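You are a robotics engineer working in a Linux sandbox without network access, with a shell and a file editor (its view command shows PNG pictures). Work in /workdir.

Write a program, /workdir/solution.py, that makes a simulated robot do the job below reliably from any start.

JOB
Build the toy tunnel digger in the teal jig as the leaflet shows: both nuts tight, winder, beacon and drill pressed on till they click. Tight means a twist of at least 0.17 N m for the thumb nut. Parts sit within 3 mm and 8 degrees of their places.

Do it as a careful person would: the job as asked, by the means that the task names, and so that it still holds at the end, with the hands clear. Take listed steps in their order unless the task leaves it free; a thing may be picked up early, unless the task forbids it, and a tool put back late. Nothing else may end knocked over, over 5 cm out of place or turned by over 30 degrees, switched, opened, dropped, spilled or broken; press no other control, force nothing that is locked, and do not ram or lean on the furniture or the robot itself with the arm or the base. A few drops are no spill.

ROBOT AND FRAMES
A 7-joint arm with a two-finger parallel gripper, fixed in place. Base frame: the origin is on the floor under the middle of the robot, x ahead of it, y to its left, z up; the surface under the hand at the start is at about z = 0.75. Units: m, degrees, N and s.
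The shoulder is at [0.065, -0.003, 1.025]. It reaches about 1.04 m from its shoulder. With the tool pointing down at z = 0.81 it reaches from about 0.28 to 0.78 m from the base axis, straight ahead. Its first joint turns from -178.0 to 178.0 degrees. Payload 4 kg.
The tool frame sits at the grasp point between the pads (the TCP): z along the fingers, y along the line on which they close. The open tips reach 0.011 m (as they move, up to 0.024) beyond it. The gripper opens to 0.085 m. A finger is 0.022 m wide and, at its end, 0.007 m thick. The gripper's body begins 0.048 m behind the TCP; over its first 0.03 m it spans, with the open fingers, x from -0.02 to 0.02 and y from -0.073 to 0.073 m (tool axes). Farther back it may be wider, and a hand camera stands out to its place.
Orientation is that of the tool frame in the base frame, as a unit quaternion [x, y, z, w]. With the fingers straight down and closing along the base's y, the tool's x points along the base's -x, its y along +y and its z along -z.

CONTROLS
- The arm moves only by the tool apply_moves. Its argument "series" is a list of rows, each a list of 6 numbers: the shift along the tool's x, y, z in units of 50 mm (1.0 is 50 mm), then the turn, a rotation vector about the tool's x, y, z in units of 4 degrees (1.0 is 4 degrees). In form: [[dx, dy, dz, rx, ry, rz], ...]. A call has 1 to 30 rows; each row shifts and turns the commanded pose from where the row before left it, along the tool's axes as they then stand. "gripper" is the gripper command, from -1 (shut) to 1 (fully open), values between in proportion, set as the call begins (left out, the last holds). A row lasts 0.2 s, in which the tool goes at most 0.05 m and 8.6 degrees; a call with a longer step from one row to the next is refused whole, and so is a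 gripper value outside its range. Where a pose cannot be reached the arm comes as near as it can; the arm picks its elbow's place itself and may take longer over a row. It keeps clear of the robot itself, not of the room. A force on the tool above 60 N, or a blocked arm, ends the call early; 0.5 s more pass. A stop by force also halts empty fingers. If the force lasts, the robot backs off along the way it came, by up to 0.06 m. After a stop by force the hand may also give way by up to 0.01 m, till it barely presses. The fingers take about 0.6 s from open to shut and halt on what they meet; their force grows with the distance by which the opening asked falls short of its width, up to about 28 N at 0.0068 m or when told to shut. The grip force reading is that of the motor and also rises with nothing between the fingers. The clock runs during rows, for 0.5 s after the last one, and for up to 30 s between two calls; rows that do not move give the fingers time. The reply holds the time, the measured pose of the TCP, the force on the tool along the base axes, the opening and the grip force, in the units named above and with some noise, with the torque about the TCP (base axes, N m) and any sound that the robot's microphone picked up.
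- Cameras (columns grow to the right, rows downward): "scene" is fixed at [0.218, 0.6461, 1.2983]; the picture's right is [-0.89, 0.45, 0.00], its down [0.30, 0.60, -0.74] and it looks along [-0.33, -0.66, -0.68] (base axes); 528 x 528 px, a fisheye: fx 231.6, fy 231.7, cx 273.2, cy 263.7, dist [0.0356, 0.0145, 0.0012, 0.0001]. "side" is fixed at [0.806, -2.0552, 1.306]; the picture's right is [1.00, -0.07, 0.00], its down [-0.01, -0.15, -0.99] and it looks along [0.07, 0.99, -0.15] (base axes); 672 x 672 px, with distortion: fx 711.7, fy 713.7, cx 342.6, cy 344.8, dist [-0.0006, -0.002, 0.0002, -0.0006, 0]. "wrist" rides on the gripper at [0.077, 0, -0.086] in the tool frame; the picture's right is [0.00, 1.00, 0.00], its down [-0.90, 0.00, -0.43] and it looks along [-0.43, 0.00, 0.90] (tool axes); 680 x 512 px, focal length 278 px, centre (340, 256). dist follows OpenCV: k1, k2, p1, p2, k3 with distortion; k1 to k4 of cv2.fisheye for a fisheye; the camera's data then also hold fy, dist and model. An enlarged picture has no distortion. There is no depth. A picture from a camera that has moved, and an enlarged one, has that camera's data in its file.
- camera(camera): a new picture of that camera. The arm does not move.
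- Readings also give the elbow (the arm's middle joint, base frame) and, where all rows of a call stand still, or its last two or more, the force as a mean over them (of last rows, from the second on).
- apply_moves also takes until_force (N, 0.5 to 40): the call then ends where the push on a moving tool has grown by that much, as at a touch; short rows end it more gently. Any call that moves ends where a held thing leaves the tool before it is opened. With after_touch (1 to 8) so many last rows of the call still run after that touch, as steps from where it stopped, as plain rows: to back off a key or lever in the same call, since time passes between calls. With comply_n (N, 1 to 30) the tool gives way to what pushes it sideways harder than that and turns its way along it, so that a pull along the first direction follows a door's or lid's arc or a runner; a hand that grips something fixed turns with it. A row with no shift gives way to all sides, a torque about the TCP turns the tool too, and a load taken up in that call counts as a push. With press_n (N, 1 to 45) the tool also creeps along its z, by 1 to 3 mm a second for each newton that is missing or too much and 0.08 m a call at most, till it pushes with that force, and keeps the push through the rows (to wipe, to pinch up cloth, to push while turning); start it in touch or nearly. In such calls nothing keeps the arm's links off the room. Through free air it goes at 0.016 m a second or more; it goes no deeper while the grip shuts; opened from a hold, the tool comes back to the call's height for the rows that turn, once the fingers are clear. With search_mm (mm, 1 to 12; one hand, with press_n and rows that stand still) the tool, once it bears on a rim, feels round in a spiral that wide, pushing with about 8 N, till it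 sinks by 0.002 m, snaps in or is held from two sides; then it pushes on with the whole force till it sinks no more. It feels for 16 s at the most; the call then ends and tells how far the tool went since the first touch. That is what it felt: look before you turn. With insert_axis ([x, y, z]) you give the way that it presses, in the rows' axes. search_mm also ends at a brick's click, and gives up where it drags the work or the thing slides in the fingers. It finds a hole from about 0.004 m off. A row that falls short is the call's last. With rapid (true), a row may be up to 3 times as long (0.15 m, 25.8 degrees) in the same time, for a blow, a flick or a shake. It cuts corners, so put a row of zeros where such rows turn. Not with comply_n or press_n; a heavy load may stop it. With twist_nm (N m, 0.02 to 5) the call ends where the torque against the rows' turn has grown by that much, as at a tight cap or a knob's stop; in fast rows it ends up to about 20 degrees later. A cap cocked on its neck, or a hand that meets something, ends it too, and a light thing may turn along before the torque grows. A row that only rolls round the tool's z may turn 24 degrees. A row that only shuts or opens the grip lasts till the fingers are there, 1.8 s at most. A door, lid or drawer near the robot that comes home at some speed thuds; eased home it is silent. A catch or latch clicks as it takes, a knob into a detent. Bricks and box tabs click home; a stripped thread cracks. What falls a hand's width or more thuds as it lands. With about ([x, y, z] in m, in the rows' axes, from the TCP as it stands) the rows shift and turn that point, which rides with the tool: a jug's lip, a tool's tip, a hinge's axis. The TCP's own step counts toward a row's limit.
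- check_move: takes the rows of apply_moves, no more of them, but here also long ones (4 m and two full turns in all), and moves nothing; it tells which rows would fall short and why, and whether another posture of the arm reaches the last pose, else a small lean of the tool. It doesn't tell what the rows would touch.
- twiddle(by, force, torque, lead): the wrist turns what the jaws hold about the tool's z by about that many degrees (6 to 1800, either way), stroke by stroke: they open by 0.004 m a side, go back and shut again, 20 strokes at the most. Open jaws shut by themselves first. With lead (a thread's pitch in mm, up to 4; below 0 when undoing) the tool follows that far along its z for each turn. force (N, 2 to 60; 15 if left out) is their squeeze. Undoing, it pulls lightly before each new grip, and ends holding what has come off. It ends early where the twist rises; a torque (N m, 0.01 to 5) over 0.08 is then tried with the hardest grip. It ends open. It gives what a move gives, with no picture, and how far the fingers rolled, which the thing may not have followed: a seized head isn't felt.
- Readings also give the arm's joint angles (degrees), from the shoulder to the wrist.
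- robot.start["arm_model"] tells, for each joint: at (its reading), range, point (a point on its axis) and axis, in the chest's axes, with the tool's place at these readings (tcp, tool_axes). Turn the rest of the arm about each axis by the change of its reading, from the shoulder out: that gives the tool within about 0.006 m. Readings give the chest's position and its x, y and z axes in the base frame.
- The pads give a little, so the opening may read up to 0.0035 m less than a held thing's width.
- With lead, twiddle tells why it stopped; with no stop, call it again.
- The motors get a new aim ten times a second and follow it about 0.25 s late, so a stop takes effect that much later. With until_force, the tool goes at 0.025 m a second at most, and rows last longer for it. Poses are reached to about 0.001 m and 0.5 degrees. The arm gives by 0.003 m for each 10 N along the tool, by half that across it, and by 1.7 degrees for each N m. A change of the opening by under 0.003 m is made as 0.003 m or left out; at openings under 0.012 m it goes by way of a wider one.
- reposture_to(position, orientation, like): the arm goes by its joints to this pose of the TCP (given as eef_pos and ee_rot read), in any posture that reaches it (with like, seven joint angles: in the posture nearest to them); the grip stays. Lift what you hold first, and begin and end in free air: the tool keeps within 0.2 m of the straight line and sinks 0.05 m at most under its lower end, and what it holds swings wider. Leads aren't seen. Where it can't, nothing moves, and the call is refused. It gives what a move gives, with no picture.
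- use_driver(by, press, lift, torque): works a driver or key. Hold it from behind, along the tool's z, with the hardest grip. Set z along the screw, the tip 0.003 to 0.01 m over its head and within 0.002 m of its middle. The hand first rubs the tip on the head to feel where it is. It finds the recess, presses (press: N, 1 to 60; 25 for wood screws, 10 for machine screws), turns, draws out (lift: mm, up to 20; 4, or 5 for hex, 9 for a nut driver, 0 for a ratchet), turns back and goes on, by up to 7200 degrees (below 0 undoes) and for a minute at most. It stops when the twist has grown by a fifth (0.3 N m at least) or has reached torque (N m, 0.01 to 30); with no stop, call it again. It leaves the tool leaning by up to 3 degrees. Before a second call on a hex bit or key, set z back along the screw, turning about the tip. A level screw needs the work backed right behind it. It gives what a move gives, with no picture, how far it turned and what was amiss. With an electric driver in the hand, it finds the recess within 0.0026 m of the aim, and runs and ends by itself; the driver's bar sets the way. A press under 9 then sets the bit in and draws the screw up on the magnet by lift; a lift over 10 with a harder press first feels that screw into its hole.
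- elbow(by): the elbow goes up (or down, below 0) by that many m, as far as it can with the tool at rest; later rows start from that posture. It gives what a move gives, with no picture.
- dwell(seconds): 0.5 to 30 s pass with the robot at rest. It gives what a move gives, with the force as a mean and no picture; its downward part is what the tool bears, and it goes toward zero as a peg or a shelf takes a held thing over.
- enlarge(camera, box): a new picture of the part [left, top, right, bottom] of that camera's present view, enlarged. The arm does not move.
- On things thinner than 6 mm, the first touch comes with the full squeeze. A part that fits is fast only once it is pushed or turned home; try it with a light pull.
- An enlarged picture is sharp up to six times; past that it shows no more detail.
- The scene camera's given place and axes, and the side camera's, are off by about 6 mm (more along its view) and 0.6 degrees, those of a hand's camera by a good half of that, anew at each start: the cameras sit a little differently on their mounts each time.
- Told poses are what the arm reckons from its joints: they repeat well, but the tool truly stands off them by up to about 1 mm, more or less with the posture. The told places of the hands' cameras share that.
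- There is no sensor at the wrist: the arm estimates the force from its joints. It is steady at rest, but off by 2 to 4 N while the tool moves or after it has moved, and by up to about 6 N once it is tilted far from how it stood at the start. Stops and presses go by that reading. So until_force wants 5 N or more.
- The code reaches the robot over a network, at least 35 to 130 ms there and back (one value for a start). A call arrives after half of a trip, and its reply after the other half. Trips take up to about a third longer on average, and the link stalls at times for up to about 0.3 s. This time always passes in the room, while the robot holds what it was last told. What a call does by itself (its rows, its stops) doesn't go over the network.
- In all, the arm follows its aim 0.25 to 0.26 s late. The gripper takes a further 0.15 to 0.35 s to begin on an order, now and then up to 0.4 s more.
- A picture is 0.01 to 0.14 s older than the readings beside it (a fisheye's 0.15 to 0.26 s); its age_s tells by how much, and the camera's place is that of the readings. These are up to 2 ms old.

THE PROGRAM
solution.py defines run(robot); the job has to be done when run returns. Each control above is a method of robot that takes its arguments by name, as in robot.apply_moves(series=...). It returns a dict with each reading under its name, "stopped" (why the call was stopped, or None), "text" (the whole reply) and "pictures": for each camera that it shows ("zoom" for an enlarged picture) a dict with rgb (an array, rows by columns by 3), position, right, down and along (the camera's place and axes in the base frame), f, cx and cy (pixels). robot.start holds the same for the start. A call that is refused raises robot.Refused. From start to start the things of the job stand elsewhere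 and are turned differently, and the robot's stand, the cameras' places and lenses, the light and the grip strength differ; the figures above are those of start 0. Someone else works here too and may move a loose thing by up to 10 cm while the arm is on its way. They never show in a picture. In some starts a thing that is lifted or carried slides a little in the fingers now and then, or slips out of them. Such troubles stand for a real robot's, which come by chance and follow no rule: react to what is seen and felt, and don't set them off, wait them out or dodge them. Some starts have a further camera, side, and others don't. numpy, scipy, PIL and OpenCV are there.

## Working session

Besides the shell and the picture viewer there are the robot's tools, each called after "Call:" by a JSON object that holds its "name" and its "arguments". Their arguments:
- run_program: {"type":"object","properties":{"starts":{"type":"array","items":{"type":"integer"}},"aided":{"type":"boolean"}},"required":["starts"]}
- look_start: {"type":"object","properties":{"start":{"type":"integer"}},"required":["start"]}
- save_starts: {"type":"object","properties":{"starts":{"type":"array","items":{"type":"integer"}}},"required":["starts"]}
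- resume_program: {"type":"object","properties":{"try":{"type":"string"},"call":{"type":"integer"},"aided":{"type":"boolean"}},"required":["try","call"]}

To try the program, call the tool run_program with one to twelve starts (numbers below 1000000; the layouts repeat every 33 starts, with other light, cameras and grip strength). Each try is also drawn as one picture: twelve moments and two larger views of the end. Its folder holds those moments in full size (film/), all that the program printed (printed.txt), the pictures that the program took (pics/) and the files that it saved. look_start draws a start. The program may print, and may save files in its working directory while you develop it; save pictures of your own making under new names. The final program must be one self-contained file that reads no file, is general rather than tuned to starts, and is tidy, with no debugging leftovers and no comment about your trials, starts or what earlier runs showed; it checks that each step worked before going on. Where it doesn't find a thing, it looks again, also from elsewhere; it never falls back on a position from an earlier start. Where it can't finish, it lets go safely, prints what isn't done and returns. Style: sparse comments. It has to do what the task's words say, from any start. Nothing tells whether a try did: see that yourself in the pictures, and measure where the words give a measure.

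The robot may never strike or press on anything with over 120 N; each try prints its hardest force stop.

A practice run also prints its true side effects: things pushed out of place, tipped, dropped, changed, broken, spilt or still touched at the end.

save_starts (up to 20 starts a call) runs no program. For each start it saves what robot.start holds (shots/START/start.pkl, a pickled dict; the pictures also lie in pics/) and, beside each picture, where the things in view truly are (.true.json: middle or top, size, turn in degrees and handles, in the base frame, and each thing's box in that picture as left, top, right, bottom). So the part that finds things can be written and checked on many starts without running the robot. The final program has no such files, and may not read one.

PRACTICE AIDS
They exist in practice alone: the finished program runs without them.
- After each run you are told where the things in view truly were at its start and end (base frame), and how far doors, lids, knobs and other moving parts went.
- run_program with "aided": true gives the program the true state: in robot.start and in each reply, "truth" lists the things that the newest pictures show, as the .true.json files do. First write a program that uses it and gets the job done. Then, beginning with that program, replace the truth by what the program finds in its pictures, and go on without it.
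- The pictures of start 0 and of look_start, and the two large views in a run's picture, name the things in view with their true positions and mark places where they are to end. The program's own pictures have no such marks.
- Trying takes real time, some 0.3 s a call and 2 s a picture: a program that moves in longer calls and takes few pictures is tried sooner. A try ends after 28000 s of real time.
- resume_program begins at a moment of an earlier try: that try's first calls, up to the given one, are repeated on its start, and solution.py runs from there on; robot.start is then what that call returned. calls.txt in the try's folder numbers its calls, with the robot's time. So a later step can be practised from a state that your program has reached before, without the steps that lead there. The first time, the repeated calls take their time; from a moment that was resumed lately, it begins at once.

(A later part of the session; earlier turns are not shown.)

```bash
cd /workdir/dev; cat t33.py t34.py; ps aux | grep t33 | head; cat /tmp/bash_jobs.1000/de8807e8233d/stderr | tail; cat tail.py; cat ed.py
```

```text
from t4 import *
import collections
def perch(views, shape, home, others):
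    middle = apply(home, shape.middle)
    tilts = [nudge(home, np.r_[0, 0, 0, home[:3, :3] @ [a, b, 0]], middle)
             for a in np.arange(-1, 2) * 3 * MM / shape.hi[1] for b in np.arange(-5, 6) * 2 * MM / shape.radius]
    shifts = (grid(0.003, 0.001)[:, None] + np.outer(np.arange(3, 13) * MM, EZ)).reshape(-1, 3)
    fits = [fit(views, shape, T, (2, 2, 2, 3, 3, 2), others, reaches=(1.5, 1, 0.6, 0.4)) for _, T in best_of(views, shape, tilts, shifts, 0.6 * MM, others, keep=3)]
    return max([(agreement(views, shape, T, others)[0], T) for T in fits], key=lambda f: f[0])
out=[]
for run in sys.argv[1:]:
  for d in sorted(glob.glob(f'../runs/{run}*')):
    for l in open(d+'/log.txt'):
        p=l.split()
        if len(p)>1 and p[1]=='placed' and p[2] not in ('drill','winder','beacon'):
            f=f'{d}/v{int(p[0]):04d}.pkl'
            try: s=pickle.load(open(f,'rb')); w=world(f)
            except Exception as e: continue
            name=s['text'][7:]
            if not s['text'].startswith('placed'): continue
            v=mkview(s['view'],w.arm)
            c=v.on_level(v.size/2., 0.83)
            cand=[t for t in w.things if t.name==name and t not in w.fitted] or [t for t in w.things if t.name==name]
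            th=min(cand,key=lambda t: np.linalg.norm(v.project(apply(t.pose,t.shape.middle))-v.size/2))
            others=nearby(w.known(th),th.pose[:3,3],0.2)
            t0=time.time(); near=agreement([v],th.shape,th.pose,others)[0]; sc,T=perched([v],th.shape,th.pose,others)
            up=(apply(T,th.shape.corners)-apply(th.pose,th.shape.corners))[:,2]/MM
            out.append((name,d[8:].replace('_start','_'),p[0],round(near,2),round(sc,2),round(sc/max(near,.01),2),round(up.min(),1),round(up.max(),1),round(time.time()-t0,2)))
pickle.dump(out,open(f'/tmp/perch_{sys.argv[1]}.pkl','wb'))
import pickle,collections,numpy as np
o=pickle.load(open('/tmp/perch_028.pkl','rb'))+pickle.load(open('/tmp/perch_025.pkl','rb'))
g=collections.defaultdict(list)
for r in o: g[r[0]].append(r)
for k,v in g.items():
    v.sort(key=lambda r:-r[5]); n=sorted(r[3] for r in v)
    print(k,len(v),'near',n[:4],np.median(n),'ratio med',np.median([r[5] for r in v]),'t',np.mean([r[8] for r in v]).round(2))
    for r in v[:9]:
        if r[5]>1.05: print('    ',*r[1:8])
agent    24992  0.0  0.0   4320  2676 ?        S    10:23   0:00 grep t33


# ================= development only
import pickle, time, os, traceback
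np.set_printoptions(precision=2, suppress=True, linewidth=200)
CALLS = [0]; SHOTS = [0]; T0 = time.time()
def log(*a):
    f = lambda x: ('%.2f' % x if abs(x) > 0.9 or x == 0 else '%.3g' % x) if isinstance(x, (float, np.floating)) else '(' + ' '.join(map(f, x)) + ')' if isinstance(x, (tuple, list, np.ndarray)) else str(x)
    g = lambda x: np.round(x, 1 if np.abs(x).max() > 1 else 3) if isinstance(x, np.ndarray) and x.size else x
    with open('log.txt', 'a') as o: print(CALLS[0], *[f(g(x)) for x in a], file=o)
def shot(view, items, others, text, k=''):
    im = (255 * (view.rgb / 255) ** 0.7).astype('u1').copy()
    for i, (shape, T) in enumerate(items):
        for p in view.edges(shape, T, [o for j, o in enumerate(items) if j != i] + list(others), most=900)[1]:
            cv2.circle(im, tuple(np.round(p * 16).astype(int)), 14, (255, 0, 255), -1, cv2.LINE_AA, 4)
    im = im[::-1, ::-1].copy(); cv2.putText(im, f'{CALLS[0]} {text}', (4, 24), 0, 0.8, (255, 0, 0), 2)
    cv2.imwrite(f'v{CALLS[0]:04d}{k}.jpg', im[..., ::-1])
    w = WORLD[0]
    pickle.dump(dict(view=dict(tool=view.tool, f=view.f, centre=view.centre, width=view.width, rgb=view.rgb.astype('u1')), text=text, state=state_of(w)), open(f'v{CALLS[0]:04d}{k}.pkl', 'wb'))
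WORLD = [None]
def extra(r): return ' | '.join(r['text'].split('chest axes')[1].split('\n')[1:])
class Counted:
    def __init__(s, robot): s._r = robot; s.start = robot.start; s.Refused = robot.Refused
    def __getattr__(s, name):
        def call(**k):
            r = getattr(s._r, name)(**k); CALLS[0] += 1
            with open('replies.txt', 'a') as o: print(CALLS[0], name, {a: (len(b) if a == 'series' else b) for a, b in k.items()}, {a: b for a, b in r.items() if a not in ('pictures', 'truth', 'text', 'chest axes', 'chest position')}, repr(r.get('text')), file=o)
            return r
        return call
def state_of(w):
    return dict(mount=w.arm.mount, white=w.arm.white, aim=w.arm.aim, tool=w.arm.tool, area=w.area, things=[(t.name, t.pose) for t in w.things], fitted=[w.things.index(t) for t in w.fitted], steps=[STEPS.index(x) for x in w.fitted.values()], calls=CALLS[0],
                held=w.held and w.things.index(w.held), held_width=w.held_width, grip=w.grip, opening=w.opening, pic={k: v for k, v in w.arm.robot.start['pictures']['wrist'].items()} if False else None)
def restore(w, s):
    w.arm.mount, w.arm.white, w.arm.aim, w.area, CALLS[0] = s['mount'], s['white'], s['aim'], s['area'], s['calls']
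    fixed = dict(jig=jig_shape, leaflet=leaflet_shape, rest=rest_shape)
    w.things = [Thing(n, fixed[n](), T) if n in fixed else Thing(n, w.kinds[n].shape, T, w.kinds[n]) for n, T in s['things']]
    w.jig = w.things[0]; w.fitted = {w.things[i]: STEPS[k] for i, k in zip(s['fitted'], s.get('steps', range(17)))}
    w.held, w.grip, w.opening = s['held'] and w.things[s['held']], s['grip'], s['opening']
    frame, lo, hi = w.area
    w.walls = [(block((lo[0] - 0.5, lo[0] - 0.1), (-1, 1), (0, 1)), frame), (block((-1, 1), (hi[1] + 0.03, hi[1] + 0.5), (0, 1)), frame)]
def run(robot):
    w = WORLD[0] = Builder(Counted(robot))
    try:
        if RESUME:
            restore(w, pickle.load(open(RESUME, 'rb')))
            w.arm.robot.start = dict(w.arm.robot.start, pictures=dict(wrist=dict(rgb=np.zeros((512, 680, 3)), **pickle.load(open(os.path.dirname(RESUME) + '/cam.pkl', 'rb')))))
        else:
            w.arm.unwind(); log('unwound', w.arm.reply['joint angles']); w.find_jig(); w.measure_up()
        pickle.dump({k: w.arm.robot.start['pictures']['wrist'][k] for k in ('f', 'cx', 'cy')}, open('cam.pkl', 'wb'))
        if not w.fitted:
            pickle.dump(state_of(w), open('state_.pkl', 'wb')); w.persist(w.make_room)
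        for _ in range(34):
            k = STEPS.index(w.remaining()[0]) if w.remaining() else 17
            if not os.path.exists(f'state{k}.pkl'): pickle.dump(state_of(w), open(f'state{k}.pkl', 'wb'))
            if k >= UNTIL: break
            log('=== step', k, STEPS[k].name, 'clock', w.arm.reply['clock'], 'real', time.time() - T0)
            w.persist(w.install)
    except Exception:
        log(traceback.format_exc()); print(traceback.format_exc()[-120:])
    w.stand_clear()
    print('left', [s.name for s in w.remaining()])
def sub(f,a,b):
    s=open(f).read(); assert s.count(a)==1,(f,a,s.count(a)); open(f,'w').write(s.replace(a,b))
def cut(f,a,b,new):
    s=open(f).read(); i=s.index(a); j=s.index(b,i) if b else len(s); open(f,'w').write(s[:i]+new+s[j:])
```

```bash
cd /workdir/dev; sleep 120; cat /tmp/bash_jobs.1000/de8807e8233d/rc 2>/dev/null; ls -la /tmp/perch*; python t34.py
```

```text
0
-rw-r--r-- 1 agent agent 47198 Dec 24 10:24 /tmp/perch_025.pkl
-rw-r--r-- 1 agent agent 29817 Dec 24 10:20 /tmp/perch_028.pkl
chassis 52 near [0.53, 0.53, 0.55, 0.55] 0.61 ratio med 1.0 t 1.36
axle 99 near [0.4, 0.4, 0.44, 0.44] 0.53 ratio med 1.18 t 0.71
     023_18 84 0.45 0.6 1.32 0.4 2.2
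     028_33 103 0.48 0.63 1.31 0.7 2.2
     025_18 83 0.47 0.6 1.28 0.7 2.0
     023_11 64 0.4 0.51 1.28 1.2 2.0
     025_44 64 0.4 0.51 1.27 0.5 2.4
     024_5 93 0.51 0.64 1.26 0.2 3.1
     024_17 77 0.48 0.59 1.24 1.1 1.8
motor 48 near [0.48, 0.5, 0.5, 0.5] 0.55 ratio med 1.03 t 0.69
red gear 47 near [0.44, 0.46, 0.48, 0.52] 0.54 ratio med 1.12 t 0.77
     028_43 120 0.48 0.6 1.25 2.5 2.6
     028_35 125 0.52 0.64 1.22 2.2 2.3
     023_6 123 0.52 0.63 1.2 2.3 2.5
     024_24 115 0.53 0.62 1.17 2.1 2.3
     023_23 122 0.53 0.62 1.17 2.2 2.4
     028_46 144 0.53 0.62 1.16 2.1 2.3
     022_2 146 0.53 0.62 1.16 2.1 2.3
blue gear 46 near [0.48, 0.5, 0.51, 0.51] 0.57 ratio med 1.04 t 0.74
shaft 46 near [0.27, 0.33, 0.56, 0.57] 0.61 ratio med 1.01 t 0.69
     028_43 157 0.27 0.61 2.26 3.1 12.1
     028_47 170 0.33 0.65 2.0 1.7 12.5
shell 46 near [0.27, 0.39, 0.41, 0.45] 0.795 ratio med 1.02 t 0.95
     028_34 205 0.27 0.56 2.07 3.5 4.1
     028_43 181 0.39 0.8 2.02 1.2 7.1
     028_47 211 0.41 0.81 1.96 0.2 7.3
     024_17 189 0.45 0.8 1.79 3.2 3.6
     025_56 177 0.48 0.79 1.65 2.9 4.3
     022_16 181 0.62 0.77 1.25 0.2 0.4
     024_21 198 0.67 0.83 1.24 0.1 3.0
nut 223 near [0.48, 0.52, 0.53, 0.53] 0.79 ratio med 1.01 t 0.5
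     022_9 365 0.48 0.74 1.54 -4.9 -4.7
     022_9 380 0.53 0.72 1.35 -4.8 -4.6
     022_9 443 0.54 0.72 1.35 -4.8 -4.5
     022_9 373 0.53 0.7 1.33 -5.2 -4.8
     022_9 394 0.53 0.71 1.33 -4.9 -4.7
     022_9 401 0.55 0.73 1.33 -5.0 -4.8
     022_9 422 0.53 0.71 1.33 -4.8 -4.5
seat 44 near [0.35, 0.37, 0.37, 0.38] 0.75 ratio med 1.0 t 0.57
cab 43 near [0.52, 0.75, 0.78, 0.78] 0.83 ratio med 1.01 t 0.66
pipe 80 near [0.71, 0.74, 0.74, 0.75] 0.81 ratio med 0.98 t 0.62
```

```bash
cd /workdir/dev; cat s2_models.py; cat s5_kinds.py | head -130
```

```text
# ---------------------------------------------------------------- the hand, the jig and the parts

def finger_reach(width):
    return (np.sqrt(57.15 ** 2 - (width / MM / 2 - 5.5) ** 2) - 32.9) * MM


@functools.cache
def hand_at(mm, camera):
    y, z = mm / 2, finger_reach(mm * MM) / MM
    finger = [box((-11, 11), (y, y + 7), (z - 38, z)),
              prism([(y + 7, z - 3), (y + 11, z - 8), (y + 15, z - 36), (y + 7, z - 36)], (-8, 8), 0),
              prism([(y + 5, z - 36), (y + 16, z - 36), (y + 33, z - 50), (y + 33, z - 62), (y / 3 + 46, -102), (20, -102)],
                    (-14, 14), 0),
              prism([(y + 4, z - 42), (y + 10, z - 38), (y + 19, z - 44), (20, -86), (6, -86)], (-19.5, 19.5), 0)]
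    body = [box((-20, 20), (-37, 37), (-80, -52)), rod(44, (-350, -76), n=12), box((-58, 0), (-18, 18), (-120, -76))]
    if camera:
        body += [box((30, 102), (-16, 16), (-130, -94)), box((30, 76), (-47, 47), (-168, -130))]
    return Shape(paint('black', *mirrored(finger, 1), *body), pitch=3, skin=30)


def hand_shape(width, camera=True):
    return hand_at(int(round(width / MM)), camera)


def block(x, y, z):
    return Shape(paint('wood', box(x, y, z) / MM), pitch=60, skin=400)


@functools.cache
def bulk(shape):
    return block(*zip(shape.lo, shape.hi)) if len(shape.solids) > 1 else shape


def stud_shape():
    return Shape(paint('steel', rod(3, (-2, 13.6), tip=1.3, n=16)), [ring(1.74, 13.6, n=16)], pitch=0.5, skin=1)


def spindle_shape():
    """Only the flat end of the motor's spindle: its sides mirror the shell."""
    return Shape(paint('steel', rod(1.38, (11.9, 12), n=16)), pitch=0.3, skin=0.5)


def jig_shape():
    ends = prism([(10, 96), (36.9, 96), (40.2, 98.5), (40.2, 100), (10, 100)], (-19.9, 19.9), 1)
    sides = prism([(28.9, 10), (28.9, 33.7), (30.9, 37.2), (35.9, 37.2), (35.9, 10)], (-24.8, 24.8), 0)
    return Shape(paint('teal', box((-94.8, 94.8), (-23.9, 23.9), (10, 28.1)), *mirrored([ends], 0), *mirrored([sides], 1))
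                 + paint('steel', box((-114.4, 114.4), (-54.2, 54.2), (0, 10))))


def leaflet_shape():
    return Shape(paint('white', prism([(0, 0), (150, 260), (240, 0)], (-210, 210), 0)), pitch=5, skin=20)


def chassis_shape():
    walls = [prism([(10.4, a), (29.5 - 1.3 * p, a), (29.5, a + p), (29.5, b - q), (29.5 - 1.3 * q, b), (10.4, b)], (25.1, 28), 1)
             for a, b, p, q in ((-95, -69.8, 0, 1.9), (-62.2, 62.2, 1.9, 1.9), (69.8, 95, 1.9, 0))]
    walls += [box((-95, 95), (25.1, 28), (3, 10.4)), box((-52, -28), (16.8, 19.2), (3, 10.5))]
    body = [box((-95, 95), (-28, 28), (0, 3)), *mirrored([box((92.1, 95), (-25.1, 25.1), (3, 29.5))], 0)]
    body += [box(x, (-12, 12), (3, 10.5)) for x in ((-61.2, -58.8), (-21.2, -18.8))]
    for x in ((56.1, 59.1), (82.1, 85.1)):
        body.append(box(x, (-12, 12), (3, 33.6)))
        walls.append(prism([(4.5, 33.6), (4.5, 38.6), (6.5, 41.6), (12, 41.6), (12, 33.6)], x, 0))
    studs = ((-82, 69), (0, 69), (33, 35.8))
    return Shape(paint('black', *body, *mirrored(walls, 1), *[rod(5.5, (3, 19.6), (x, 0), n=16) for x, _ in studs])
                 + paint('steel', *[rod(3, (19.6, top), (x, 0), tip=1.3, n=16) for x, top in studs]))


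def axle_shape():
    wheel = lathe([(25.8, 31.1), (26.9, 32.6), (26.9, 42), (25.8, 43.5)], axis=1, n=32)
    return Shape(paint('black', *mirrored([wheel], 1)) + paint('steel', rod(3, (-31.1, 31.1), axis=1, n=16)))


def motor_shape():
    return Shape(paint('white', box((-18, 18), (-16, 16), (0, 44.7), 1.5)) + paint('steel', rod(2.5, (44.7, 65), tip=1, n=16)),
                 [ring(10.6, 16 * side, (24.3, 0), 1, side) for side in (-1, 1)])


def gear_shape(colour, teeth, r, hub):
    half = [(r - 2.8, -2.4), (r, -0.6), (r, 0.6), (r - 2.8, 2.4)]
    pair = prism(half + [(-a, b) for a, b in half], (0, 6), 2)
    return Shape(paint(colour, *[pair @ rot(EZ, 360 * k / teeth) for k in range(teeth // 2)], rod(hub, (6, 22))), [ring(3.5, 22)])


def shaft_shape():
    return Shape(paint('green', rod(11, (-44, -34), axis=0), rod(7, (-26, -5), axis=0), rod(10, (25, 28.5), axis=0),
                       rod(7, (28.5, 44), axis=0, tip=1.2)) + paint('steel', rod(4, (-34, 25), axis=0, n=16)))


def rest_shape():
    posts = [box(x, y, z) for x in ((-32.4, -28.8), (3, 6.6)) for y, z in (((0, 12), (7.5, 18)), ((4.3, 12), (18, 26.5)))]
    return Shape(paint('wood', box((-45, 14), (-20, 20), (0, 7.5)), *mirrored(posts, 1)))


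def shell_shape():
    side = [box((-95, 95), (6.4, 28), (0, 12)), box((42.8, 69.2), (13.2, 17.6), (25.4, 31.2)),
            rod(4, (25.4, 40), (19, 18.5), tip=1.2)]
    return Shape(paint('yellow', box((-95, 95), (-28, 28), (12, 25.4)), box((-95, -92), (-6.4, 6.4), (0, 12)), *mirrored(side, 1),
                       *[box(x, (-17.6, 17.6), (25.4, 31.2)) for x in ((38.4, 42.8), (69.2, 73.6))]),
                 [ring(r, 25.4, (x, 0)) for x, r in ((-82, 3.8), (-40, 4.55), (0, 3.8))])


def winder_shape():
    half = [(15.7, 5), (22.8, 14.9), (30.2, 14.9), (32.5, 12.2)]
    wing = prism(half + [(a, -b) for a, b in half], (-2.4, 2.4), 1)
    return Shape(paint('steel', rod(9, (0, 3.5)), rod(7, (3.5, 15.7)), wing))


def seat_shape():
    return Shape(paint('red', box((-12, 12), (-12, 12), (0, 14.2), 0.9), box((-12, -6), (-12, 12), (0, 30.2), 0.9)))


def cab_shape():
    side = [box((19.3, 22), (-22, 19.3), (0, 15.8)), box((16.3, 22), (16.3, 22), (15.8, 37.1))]
    return Shape(paint('orange', box((-22, 22), (-22, 22), (37.1, 41.7), 0.5), rod(3, (41.7, 48), tip=1, n=16),
                       *[p @ rot(EZ, 90 * k) for p in side for k in range(4)]))


def pipe_shape():
    return Shape(paint('grey', rod(8.5, (0, 3)), rod(7, (3, 46))), [ring(4.55, 46)])


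def nut_shape():
    return Shape(paint('yellow', rod(12.4, (0, 14))), [ring(3.25, 14), ring(4.2, 0, side=-1)])


def beacon_shape():
    return Shape(paint('blue', lathe([(9, 0), (9, 14), (7, 18), (3, 20)])))


def drill_shape():
    return Shape(paint('brown', lathe([(40.5, 0), (2.5, 97.7)], axis=0, n=6) @ rot(EX, 30)))


# ---------------------------------------------------------------- kinds of part and ways to hold them

# fitting: what it costs on top to put the part onto the toy with this grip
Grip = collections.namedtuple('Grip', 'tool width cost fitting')
PITCHES = (0, 12, -12, 24, -24, 36, -36, 48, -48)


def pinch(point, across, z, width, past, cost, fitting):
    """The two tool poses on a part (mm) that come along z and shut along across, with the finger tips past a point."""
    centre = np.array(point) * MM + z * (past * MM - finger_reach(width * MM))
    return [Grip(pose(centre, np.c_[np.cross(y, z), y, z]), width * MM, cost, fitting) for y in (across, -across)]


def pinches(point, across, width, depths, pitches=PITCHES, cost=0.0, fitting=0.0):
    return [g for (k, depth), pitch in itertools.product(enumerate(depths), pitches)
            for g in pinch(point, across, rot(across, pitch) @ -EZ, width, depth - 8 * abs(np.sin(np.radians(pitch))),
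                           cost + 0.4 * k + abs(pitch) / 40, fitting + 4 * ramp(abs(pitch), 24, 48))]


def low_pinch(point, across, z, width, stands, cost):
    """A pinch that covers as much round a point as it can while the finger tips stay off the bench."""
    x = np.cross(across, z)
    sides, pasts = np.mgrid[-9:9.1:0.5, 0:6.1:0.5].reshape(2, -1)
    tips = (point + np.outer(sides, x) + np.outer(pasts, z)) * MM
    cover = np.minimum(pasts, 11 - np.abs(sides)) - 0.01 * np.abs(sides)
    for T in stands:
        if T[2, :3] @ z < -0.45:
            lowest = apply(T, tips)[:, 2] - (11 * abs(T[2, :3] @ x) + (width / 2 + 7) * abs(T[2, :3] @ across)) * MM
            cover[lowest < 1.9 * MM] = -np.inf
    k = cover.argmax()
    return pinch(point + sides[k] * x, across, z, width, pasts[k], cost + 1.5 - cover[k] / 6, np.inf) if cover[k] > 0 else []


def turns(step, axis=EZ, about=(0, 0, 0)):
    return [nudge(np.eye(4), np.r_[0, 0, 0, np.radians(a) * axis], np.array(about) * MM) for a in np.arange(0, 359, step)]


def pinches_round(point, width, depths, **options):
    return [g for a in range(0, 180, 30) for g in pinches(point, rot(EZ, a) @ EY, width, depths, **options)]


def pinches_by_corners(point, diagonal, depths, angles):
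    return [g for a in angles for g in pinches(point, rot(EZ, a) @ EY, diagonal * np.cos(np.radians(wrap(a - 45, 90))), depths,
                                               cost=2 + abs(wrap(a - 45, 90)) / 15, fitting=np.inf)]


class Kind:
    """alike: the moves that leave a part as good as it was; period: the turn about z after which it looks the same."""

    def __init__(self, shape, grips, alike=(np.eye(4),), period=360, stand=np.eye(4), count=1, falls=()):
        self.shape, self.grips, self.alike = shape, grips, np.array(alike)
        self.period, self.stands, self.count = period, [stand], count
        for fall in falls:
            self.add_fall(*fall)

    def resting(self, R):
        return pose(-(self.shape.corners @ R[2]).min() * EZ, R)

    def add_fall(self, axis, by, point, width, before=0):
        """A way in which the part can lie when it has fallen over, with grips to shift it, turn it round or tip it back to before."""
        R = rot(axis, by)
        T, last = self.resting(R), self.resting(rot(axis, before)) if before else self.stands[0]
        self.stands.append(T)
        for pitch in np.sign(-by) * np.array([126, 108, 90, 70, 56, 45, 36]) - before:
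            if abs(pitch + by) < 60:
                self.grips += low_pinch(point, axis, rot(axis, pitch) @ -EZ, width, (last, T), 0)
        lengthwise = unit(np.cross(axis, R[2]))
        ends = self.shape.corners @ lengthwise / MM
        middle = point + lengthwise * ((ends.max() + ends.min()) / 2 - point @ lengthwise)
        for pitch in (0, 18, -18, 36, -36) * int(np.ptp(ends) < 70):
            self.grips += low_pinch(middle, lengthwise, rot(lengthwise, pitch) @ -R[2], np.ptp(ends), [T], 2)

    def period_at(self, T):
        return self.period if T[2, 2] > 0.97 else 360

    def attitudes(self):
        """Turns spread evenly over the ways in which the part can come to lie, and the angle between neighbours."""
        for step in (8, 11, 15, 20):
            k, kept = np.arange(41253 // step ** 2), [self.stands[0][2, :3]]
            z = 1 - (2 * k + 1) / len(k)
            for up in np.c_[np.sqrt(1 - z * z)[:, None] * np.c_[np.cos(2.4 * k), np.sin(2.4 * k)], z]:
                fresh = (self.alike[:, :3, :3] @ up @ np.transpose(kept)).max() < np.cos(np.radians(0.7 * step))
                if fresh and (len(self.stands) > 1 or angle(up, kept[0]) < 36):
                    kept.append(up)
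            if len(kept) * 360 / step < 2000 and np.radians(step) * self.shape.radius > 5 * MM:
                break
        return [rot(EZ, yaw) @ turn_onto(up, EZ) for up in kept for yaw in range(0, 360, step)], step


def gear_kind(colour, teeth, r, hub, toppled):
    """A toppled gear is turned a quarter back, from where it tips onto its face by itself."""
    axes = [rot(EZ, share * 360 / teeth) @ EY for share in (0, 0.33, 0.67)]
    falls = [fall for axis in axes
             for fall in ((axis, toppled - 85, (0, 0, 15), 2 * hub), (axis, toppled, (0, 0, 3), 2 * r - 2, toppled - 85))]
    return Kind(gear_shape(colour, teeth, r, hub), pinches((0, 0, 15), EY, 2 * hub, (6.5,)), turns(360 / teeth), 360 / teeth, falls=falls)


def make_kinds():
    spun, half = turns(15), turns(180)
    along_body = [(x, abs(x) / 40) for x in (0, -15, 15, -40, 40, -70, 70)]
    return {
        'shell': Kind(shell_shape(),
                      [g for x, cost in along_body for g in pinches((x, 0, 17), EY, 56, (9,), cost=cost)]
                      + [g for y in (-18.5, 18.5) for g in pinches_round((19, y, 33), 8, (5.5,), cost=3)]),
        'chassis': Kind(chassis_shape(),
                        [g for x, cost in along_body for g in pinches((x, 0, 22), EY, 56, (8,), cost=cost)]
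                        + pinches_round((0, 0, 52), 6, (12,), cost=2.5)),
        'drill': Kind(drill_shape(), pinches((3, 0, 0), EY, 70.1, (2, -3), (0, 9, -9, 18, -18)), turns(60, EX),
                      stand=pose((0, 0, 33.23 * MM), rot(EY, 18.62) @ rot(EX, 30))),
        'axle': Kind(axle_shape(),
                     pinches((0, 37.3, 22), EY, 12.4, (4,), (0,)) + pinches((0, 37.3, 0), EX, 53.8, (7,), cost=1.5, fitting=np.inf)
                     + pinches((0, 0, 0), EX, 6, (7,), cost=1, fitting=np.inf),
                     [A @ B for A in half for B in turns(10, EY)], 180, pose((0, 0, 26.9 * MM)), 2, [(EX, 90, (0, 37.3, 0), 53.8)]),
        'cab': Kind(cab_shape(), pinches((0, 0, 14), EY, 44, (8,)) + pinches_by_corners((0, 0, 14), 62.2, (8,), (33, 45, 57)),
                    turns(90), 90, falls=[(EY, 90, (0, 0, 14), 44), (EY, 162.5, (0, 0, 10), 44, 90)]),
        'shaft': Kind(shaft_shape(),
                      pinches((42, 0, 0), EY, 14, (6,), PITCHES[:5]) + pinches((-46, 0, 0), EY, 22, (5,), PITCHES[:5], cost=0.6),
                      turns(10, EX), stand=pose((0, 0, 22 * MM)), falls=[(EY, 0.9, (42, 0, 0), 14)]),
        'red gear': gear_kind('red', 18, 19.1, 7, 123),
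        'blue gear': gear_kind('blue', 14, 15.7, 6.2, 115.5),
        'seat': Kind(seat_shape(), pinches((0, 0, 12), EY, 24, (4.5,)) + pinches((0, 0, 12), EX, 24, (4.5,), cost=0.3)
                     + pinches_by_corners((0, 0, 12), 32.7, (4.5,), (30, 45, 60, 120, 135, 150)),
                     falls=[(axis, by, (0, 0, 11), 24) for axis in (EX, EY) for by in (90, -90)] + [(EY, 138.4, (0, 0, 5), 24, 90)]),
        'nut': Kind(nut_shape(), pinches((0, 0, 10), EY, 24.8, (5,)), spun, 0, count=2,
                    falls=[(EY, 90, (0, 0, 12), 24.8), (EY, 180, (0, 0, 2), 24.8, 90)]),
        'beacon': Kind(beacon_shape(), pinches((0, 0, 9), EY, 18, (6,)), spun, 0, falls=[(EY, 90, (0, 0, 13), 18)]),
        'pipe': Kind(pipe_shape(), pinches((0, 0, 36), EY, 14, (11, 3)), spun, 0, count=2, falls=[(EY, 92, (0, 0, 26), 14)]),
        'motor': Kind(motor_shape(), pinches((0, 0, 38), EY, 32, (6,)) + pinches((0, 0, 38), EX, 36, (6,), cost=0.2), half, 180,
```

```bash
cd /workdir/runs; for d in 028_* 025_* 024_*; do echo "$d: $(awk '/=== step 7 /,/=== step 8 /' $d/log.txt | grep -E ' insert | pushed | groped ' | sed 's/ force / F/; s/\[\]//' | cut -d' ' -f2- | tr '\n' ';' | cut -c1-230)"; done
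```

```text
028_start27: insert (-0.699 0.223 0.232) F(-0.3 -0.3 1.80) ();
028_start33: insert (-0.52 0.636 -0.017) F(1.40 -1.80 4.20) ();
028_start34: insert (-0.1 0.4 15.10) F(0.1 -1.90 1.80) ();  pushed (-0.1 0.6 15.00) F(0.3 -2.30 2.00) ();  pushed (-0.00 0.6 15.10) F(0.00 -2.30 1.30) ();  groped (0.8 -0.3 2.30) F(0.8 -1.90 2.30) ();
028_start35: insert (-0.568 0.252 -0.08) F(-1.70 1.10 3.60) ();
028_start37: insert (-0.3 1.10 3.50) F(-0.00 0.3 2.90) ();  pushed (0.089 -0.182 0.409) F(1.10 0.7 6.00) ();
028_start39: insert (-0.186 0.765 -0.093) F(-3.90 2.90 2.90) ();
028_start40: insert (-0.067 0.238 0.027) F(0.9 -2.20 3.90) ();
028_start41: insert (-0.237 0.764 -0.309) F(0.8 0.5 2.70) ();
028_start43: insert (0.4 1.10 4.30) F(-0.8 -1.10 1.70) ();  pushed (0.5 1.20 2.80) F(-1.40 -1.30 7.50) ();  pushed (0.5 1.20 2.80) F(-1.40 -1.20 7.30) ();
028_start45: insert (0.247 0.793 0.509) F(-2.10 -1.60 2.90) ();
028_start46: insert (0.304 0.874 -0.403) F(-3.80 2.00 4.70) ();
028_start47: insert (0.4 0.5 6.40) F(0.013 0.707 0.7) ();  pushed (1.10 0.3 5.20) F(-0.4 0.1 -1.30) ();  pushed (-0.8 0.7 4.80) F(-1.10 -0.4 1.30) ();
025_start12: insert (-0.177 0.96 0.623) F(-1.00 1.40 3.50) ();
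025_start18: insert (-0.153 0.537 -0.358) F(-0.6 -0.1 3.60) ();
025_start27: insert (0.132 0.553 0.24) F(-0.2 -1.60 5.10) ();
025_start28: insert (-0.12 0.031 -0.38) F(-0.5 -1.10 2.70) ();
025_start32: insert (0.115 0.021 0.598) F(-0.7 1.40 1.20) ();
025_start35: 
025_start36: insert (0.003 -0.102 0.158) F(1.30 -1.10 3.90) ();
025_start38: insert (0.191 0.768 0.231) F(0.2 0.2 2.00) ();
025_start42: insert (0.072 0.116 0.619) F(1.00 -0.1 2.00) ();
025_start44: insert (-0.042 0.163 0.01) F(-0.6 -0.4 4.00) ();
025_start49: insert (-0.46 0.858 0.556) F(1.70 0.8 5.00) ();
025_start56: insert (-0.9 0.8 3.00) F(-0.1 -0.1 -1.40) ();
024_start12: 
024_start17: insert (-0.1 0.1 2.60) F(-1.90 -0.5 1.10) ();
024_start18: insert (-0.615 0.006 0.335) F(-2.50 0.1 2.90) ();
024_start21: insert (0.6 0.7 2.30) F(1.10 -0.2 1.00) ();
024_start24: insert (0.394 0.089 0.445) F(1.20 -1.20 5.70) ();
024_start25: insert (0.197 0.164 0.232) F(0.5 0.4 3.50) ();
024_start27: insert (0.047 0.049 0.408) F(-0.6 -2.10 0.2) ();
024_start28: 
024_start29: insert (-0.3 0.3 2.10) F(-0.6 0.9 1.40) ();
024_start30: insert (-0.533 -0.356 -0.275) F(1.40 2.30 4.20) ();
024_start32: 
024_start5: insert (-0.131 0.713 0.285) F(0.8 -2.60 4.70) ();
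```

```bash
cd /workdir/runs; for d in 028_* 025_* ; do echo "$d: $(awk '/=== step 6 /,/=== step 7 /' $d/log.txt | grep -E ' insert | pushed | groped | placed ' | sed 's/ force / F/; s/\[\]//; s/free.*//' | cut -d' ' -f2- | tr '\n' ';' | cut -c1-200)"; done
```

```text
028_start27: insert (0.196 -0.167 -0.815) F(0.1 -1.60 3.00) ();placed shaft 0.613 0.614 279 (1.10 -0.3 -0.00) -0.211 ;
028_start33: insert (-0.278 0.153 -0.257) F(0.6 -1.20 2.30) ();placed shaft 0.622 0.621 313 (-0.337 0.315 0.028) -0.409 ;
028_start34: insert (0.421 0.159 -0.221) F(0.2 0.6 2.30) ();placed shaft 0.609 0.606 320 (0.864 -0.192 0.061) 0.376 ;
028_start35: insert (-0.2 -0.4 -1.70) F(-1.10 1.50 2.40) ();placed shaft 0.639 0.634 271 (-0.224 0.341 0.076) 2.88 ;
028_start37: insert (0.043 0.32 -0.264) F(1.00 0.7 3.80) ();placed shaft 0.619 0.62 329 (0.037 -0.169 0.083) 0.632 ;
028_start39: insert (-0.116 0.061 -0.709) F(-2.50 -0.4 4.90) ();placed shaft 0.609 0.606 282 (0.33 -0.469 -0.045) 0.0289 ;
028_start40: insert (-0.387 -0.004 0.064) F(0.4 -2.30 2.60) ();placed shaft 0.622 0.622 310 (-0.669 -0.148 0.081) -0.0119 ;
028_start41: insert (0.1 1.00 0.5) F(0.3 -1.40 4.50) ();placed shaft 0.561 0.563 350 (0.033 0.565 0.045) 0.175 ;
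028_start43: insert (0.898 -0.137 0.427) F(-1.80 -1.00 4.20) ();placed shaft 0.271 0.274 288 (0.289 -0.158 -0.001) -0.187 ;
028_start45: insert (-0.097 0.155 -0.402) F(-1.60 -0.8 4.10) ();placed shaft 0.568 0.566 350 (0.015 0.307 0.053) -0.431 ;
028_start46: insert (0.1 0.71 -0.026) F(-1.50 1.80 4.40) ();placed shaft 0.616 0.619 326 (0.319 -0.227 0.105) 0.327 ;
028_start47: insert (0.799 0.631 0.713) F(0.4 0.5 4.80) ();placed shaft 0.325 0.348 282 (0.59 0.031 0.016) 0.372 ;
025_start12: insert (0.015 -0.366 0.052) F(0.5 -0.6 2.70) ();placed shaft 0.62 0.62 327 (0.356 -0.423 0.022) 0.0439 ;
025_start18: insert (-0.231 0.341 -0.93) F(-0.356 0.777 0.9) ();placed shaft 0.596 0.596 297 (-0.549 -0.567 -0.019) 0.0168 ;
025_start27: insert (0.1 0.5 -1.00) F(0.3 -1.50 2.30) ();placed shaft 0.643 0.643 279 (1.00 0.4 0.00) 0.137 ;
025_start28: insert (0.172 0.487 -0.576) F(0.6 -0.3 1.60) ();placed shaft 0.578 0.575 346 (-0.09 0.204 -0.035) -0.16 ;
025_start32: insert (-0.28 0.327 -0.414) F(0.8 0.5 4.50) ();placed shaft 0.61 0.61 314 (-0.231 -0.243 0.044) 0.652 ;
025_start35: 
025_start36: insert (-0.015 0.218 -0.672) F(0.1 -0.1 2.00) ();placed shaft 0.602 0.603 328 (-0.022 0.412 0.066) -0.201 ;
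025_start38: insert (-0.391 0.068 -0.276) F(0.9 0.9 1.50) ();placed shaft 0.584 0.575 352 (-0.306 -0.014 0.085) 0.195 ;
025_start42: insert (0.298 -0.116 -0.336) F(1.60 -1.20 4.20) ();placed shaft 0.578 0.573 327 (0.6 -0.329 0.125) 0.0159 ;
025_start44: insert (-0.168 0.52 0.001) F(-0.5 -0.6 4.30) ();placed shaft 0.67 0.671 286 (0.095 0.531 0.027) 0.34 ;
025_start49: insert (0.1 1.30 0.3) F(-0.2 1.90 4.40) ();placed shaft 0.616 0.616 286 (-0.258 -0.268 0.058) -0.272 ;
025_start56: insert (0.118 0.717 -0.237) F(0.4 -0.6 3.20) ();placed shaft 0.591 0.583 322 (-0.229 0.475 0.075) 0.19 ;
```

```bash
cd /workdir/runs; awk '/=== step 7 /,/=== step 9 /' 028_start34/log.txt | cut -c1-220; cat ../dev/rp.py; 
```

```text
184 === step 7 shell clock 332.90 real 572.03
184 plan shell 5.13 0.6 1.26 1.27 True tilt 24.00 roll 99.43
187 inspect shell (0.5 0.00 0.27 0.02) 851 moved (1.50 -1.50 0.00) 0.189
195 toy chassis 0.303 0.303 194 (-0.159 0.32 0.00) 0.0864
195 hold 0.397 (0.26 0.423 -0.184) -0.6 | 0.345 (-0.4 0.1 -1.10) 0.3 | 0.271 (0.8 0.1 -1.70) 0.1 | w 56.00 
195 support chassis 0.307 191 (-0.00 0.007 0.00) 0.00419 tilt 24.05 posture (0.7 96.10 66.00 21.90 0.3)
198 insert (-0.1 0.4 15.10) force (0.1 -1.90 1.80) ()
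199   pushed (-0.1 0.6 15.00) force (0.3 -2.30 2.00) ()
200   pushed (-0.00 0.6 15.10) force (0.00 -2.30 1.30) ()
201   grope stopped in row 2: it sank and bears again, or is held from two sides; 
201   groped (0.8 -0.3 2.30) force (0.8 -1.90 2.30) ()
205 toy chassis 0.176 0.378 94 (-1.20 -0.1 0.00) 1.54
205 placed shell 0.272 0.244 828 (-0.092 -0.261 -0.056) -0.853 free 0.463 (-0.5 0.00 1.90) (1.60 0.2 -1.00)
205 === step 8 nut clock 370.30 real 636.27
205 plan nut 2.91 0.00 0.00241 0.91 True tilt 0.00 roll -0.96
208 inspect nut (0.64) 150 moved (-0.492 0.22 -0.00) 2.76e-09
215 toy shell 0.387 0.447 255 (4.10 -0.8 0.00) 0.369
215 hold 0.772 (0.542 -0.058 -0.005) 0.00 | 0.657 (0.074 -0.047 0.351) 0.6 | 0.595 (0.95 -0.033 -0.587) 0.1 | w 24.40 
215 peg 0.701 57 (-3.40 -0.2 -0.00)
217 toy shell 0.344 0.488 327 (-1.00 1.60 0.00) 0.246
217 hold 0.781 (0.314 -0.186 -0.006) 0.1 | 0.685 (0.052 -0.182 0.149) 0.5 | 0.603 (0.614 -0.202 -0.452) 0.1 | w 24.40 
217 peg 0.648 82 (-2.40 -1.80 0.00)
221 insert (0.2 -0.1 14.10) force (1.40 -0.00 -0.2) ()
222   pushed (0.1 0.00 14.10) force (1.30 -0.00 0.9) ()
223   pushed (0.2 0.5 13.80) force (-0.1 -0.9 2.30) ()
224   grope stopped in row 2: it sank and bears again, or is held from two sides; 
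224   groped (-2.50 -2.10 6.60) force (-1.60 -0.4 0.6) ()
228 toy shell 0.144 0.785 256 (-2.40 -2.70 0.00) -1.22
228 placed nut 0.838 0.838 153 (0.158 0.356 0.017) 1.55e-10 free 0.843 (-0.016 0.324 0.43) (-0.148 -0.181 0.00)
299 stroke 11 180 36.30 h 0.599 at (-1.00 0.9 0.1) w 23.60 F (-0.4 0.4 0.1) (0.05 0.04 0.08) () stopped in row 4: the torque grew by the amount asked; the commanded pose is now the measured one
305 stroke 12 180 165.80 h 0.139 at (-0.539 -0.424 -0.169) w 24.40 F (-0.2 -0.1 -0.6) (0.29 0.05 -0.03) () stopped in row 13: the torque grew by the amount asked; the commanded pose is now the measured one
311 stroke 13 180 20.46 h 0.0818 at (0.5 1.30 -0.4) w 24.40 F (2.40 1.70 0.6) (-0.08 0.17 0.14) () stopped in row 3: the torque grew by the amount asked; the commanded pose is now the measured one
317 stroke 14 180 21.39 h 0.0224 at (1.20 1.40 -0.7) w 24.40 F (3.30 0.2 -1.30) (-0.03 0.12 -0.07) () stopped in row 3: the torque grew by the amount asked; the commanded pose is now the measured one
323 stroke 15 180 21.39 h 0.00 at (-0.117 0.99 -0.369) w 24.40 F (0.4 0.00 -0.5) (0.08 0.09 0.01) () stopped in row 3: the torque grew by the amount asked; the commanded pose is now the measured one
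326 toy shell 0.379 0.796 275 (2.50 1.90 0.00) 1.03
326 placed nut 0.87 0.867 120 (-1.00 -0.4 0.00) -2.41e-10 free 0.863 (-1.00 -0.5 0.4) (-0.556 -0.91 0.001)
326 === step 9 nut clock 579.90 real 1026.17
import sys,re
d,a,b=sys.argv[1],int(sys.argv[2]),int(sys.argv[3])
for l in open(f'/workdir/runs/{d}/replies.txt'):
    n=int(l.split()[0])
    if a<=n<=b:
        head=l[:l.index('}')+1]
        g=lambda k: (re.search(r"'%s': (\[[^\]]*\]|[^,]*)"%k,l[len(head):]) or [0,''])[1]
        print(head[:90], g('clock'), g('eef_pos'), 'F',g('wrist_force'),'T',g('torque'),'w',g('gripper_width'),g('grasp_force'),g('stopped')[:60], g('heard'))
```

```bash
cd /workdir/runs; python ../dev/rp.py 028_start34 197 205; grep -E '^201 ' 028_start34/replies.txt | grep -o "stopped in row.*" | head -2 | cut -c1-600; python - <<'E'
import cv2,numpy as np
a=[cv2.imread(f'/workdir/runs/{d}') for d in ('028_start34/v0205.jpg','025_start56/v0177.jpg')]
cv2.imwrite('/tmp/a.png',np.hstack(a))
E
```

```text
197 apply_moves {'series': 2, 'until_force': 6.0} 355.9 [0.3958, 0.5604, 0.8683] F [-2.5, -2.7, -2.1] T [0.33, -0.33, 0.15] w 0.056 31.8 None 
198 apply_moves {'series': 17, 'until_force': 6} 358.7 [0.3965, 0.5607, 0.8536] F [-1.3, -1.4, 1.8] T [0.26, -0.03, 0.01] w 0.056 31.8 "stopped in row 11: the force on the tool changed by as much 
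199 apply_moves {'series': 13, 'until_force': 7} 360.5 [0.3965, 0.5608, 0.8535] F [-1.4, -1.8, 2.0] T [0.36, -0.04, 0.03] w 0.056 31.8 "stopped in row 6: the force on the tool changed by as much  
200 apply_moves {'series': 13, 'until_force': 9} 362.6 [0.3965, 0.5605, 0.8536] F [-1.6, -1.6, 1.3] T [0.24, -0.06, 0.01] w 0.056 31.8 "stopped in row 8: the force on the tool changed by as much  
201 apply_moves {'series': 2, 'press_n': 7, 'search_mm': 3.5, 'insert_axis': [0.3951695760 366.4 [0.3965, 0.5594, 0.8408] F [-0.8, -1.9, 2.3] T [0.38, -0.15, 0.16] w 0.056 31.7 'stopped in row 2: it sank and bears again 
202 apply_moves {'series': 2} 367.4 [0.3965, 0.5594, 0.8408] F [-1.2, -2.0, 2.0] T [0.39, -0.16, 0.16] w 0.056 30.7 None 
203 apply_moves {'series': 1, 'gripper': 0.45882352941176463} 368.7 [0.3965, 0.5594, 0.8407] F [-1.4, -1.7, 1.6] T [0.39, -0.15, 0.17] w 0.0624 0.0 None 
204 apply_moves {'series': 5} 370.3 [0.3968, 0.5595, 0.8808] F [-2.1, 0.2, -1.1] T [0.08, -0.26, -0.11] w 0.0624 0.1 None 
205 enlarge {'camera': 'wrist', 'box': [113, 0, 586, 357]}   F  T  w   None 
stopped in row 2: it sank and bears again, or is held from two sides; the commanded pose is now the measured one', 'clock': 366.4, 'eef_pos': [0.3965, 0.5594, 0.8408], 'ee_rot': [0.374, 0.905, -0.08, 0.186], 'wrist_force': [-0.8, -1.9, 2.3], 'mean force': [-0.96, -1.34, 4.44], 'torque': [0.38, -0.15, 0.16], 'gripper_width': 0.056, 'grasp_force': 31.7, 'joint angles': [67.7, 67.1, -3.7, 34.9, 24.5, 88.9, 62.8], 'elbow': [0.2119, 0.356, 1.1889], "joints allow a turn about the tool's z of": [250.0, -120.0], 'the tool went since the first touch': [-0.0003, -0.0018, -0.013], 'stopped in row 2': 'it
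```

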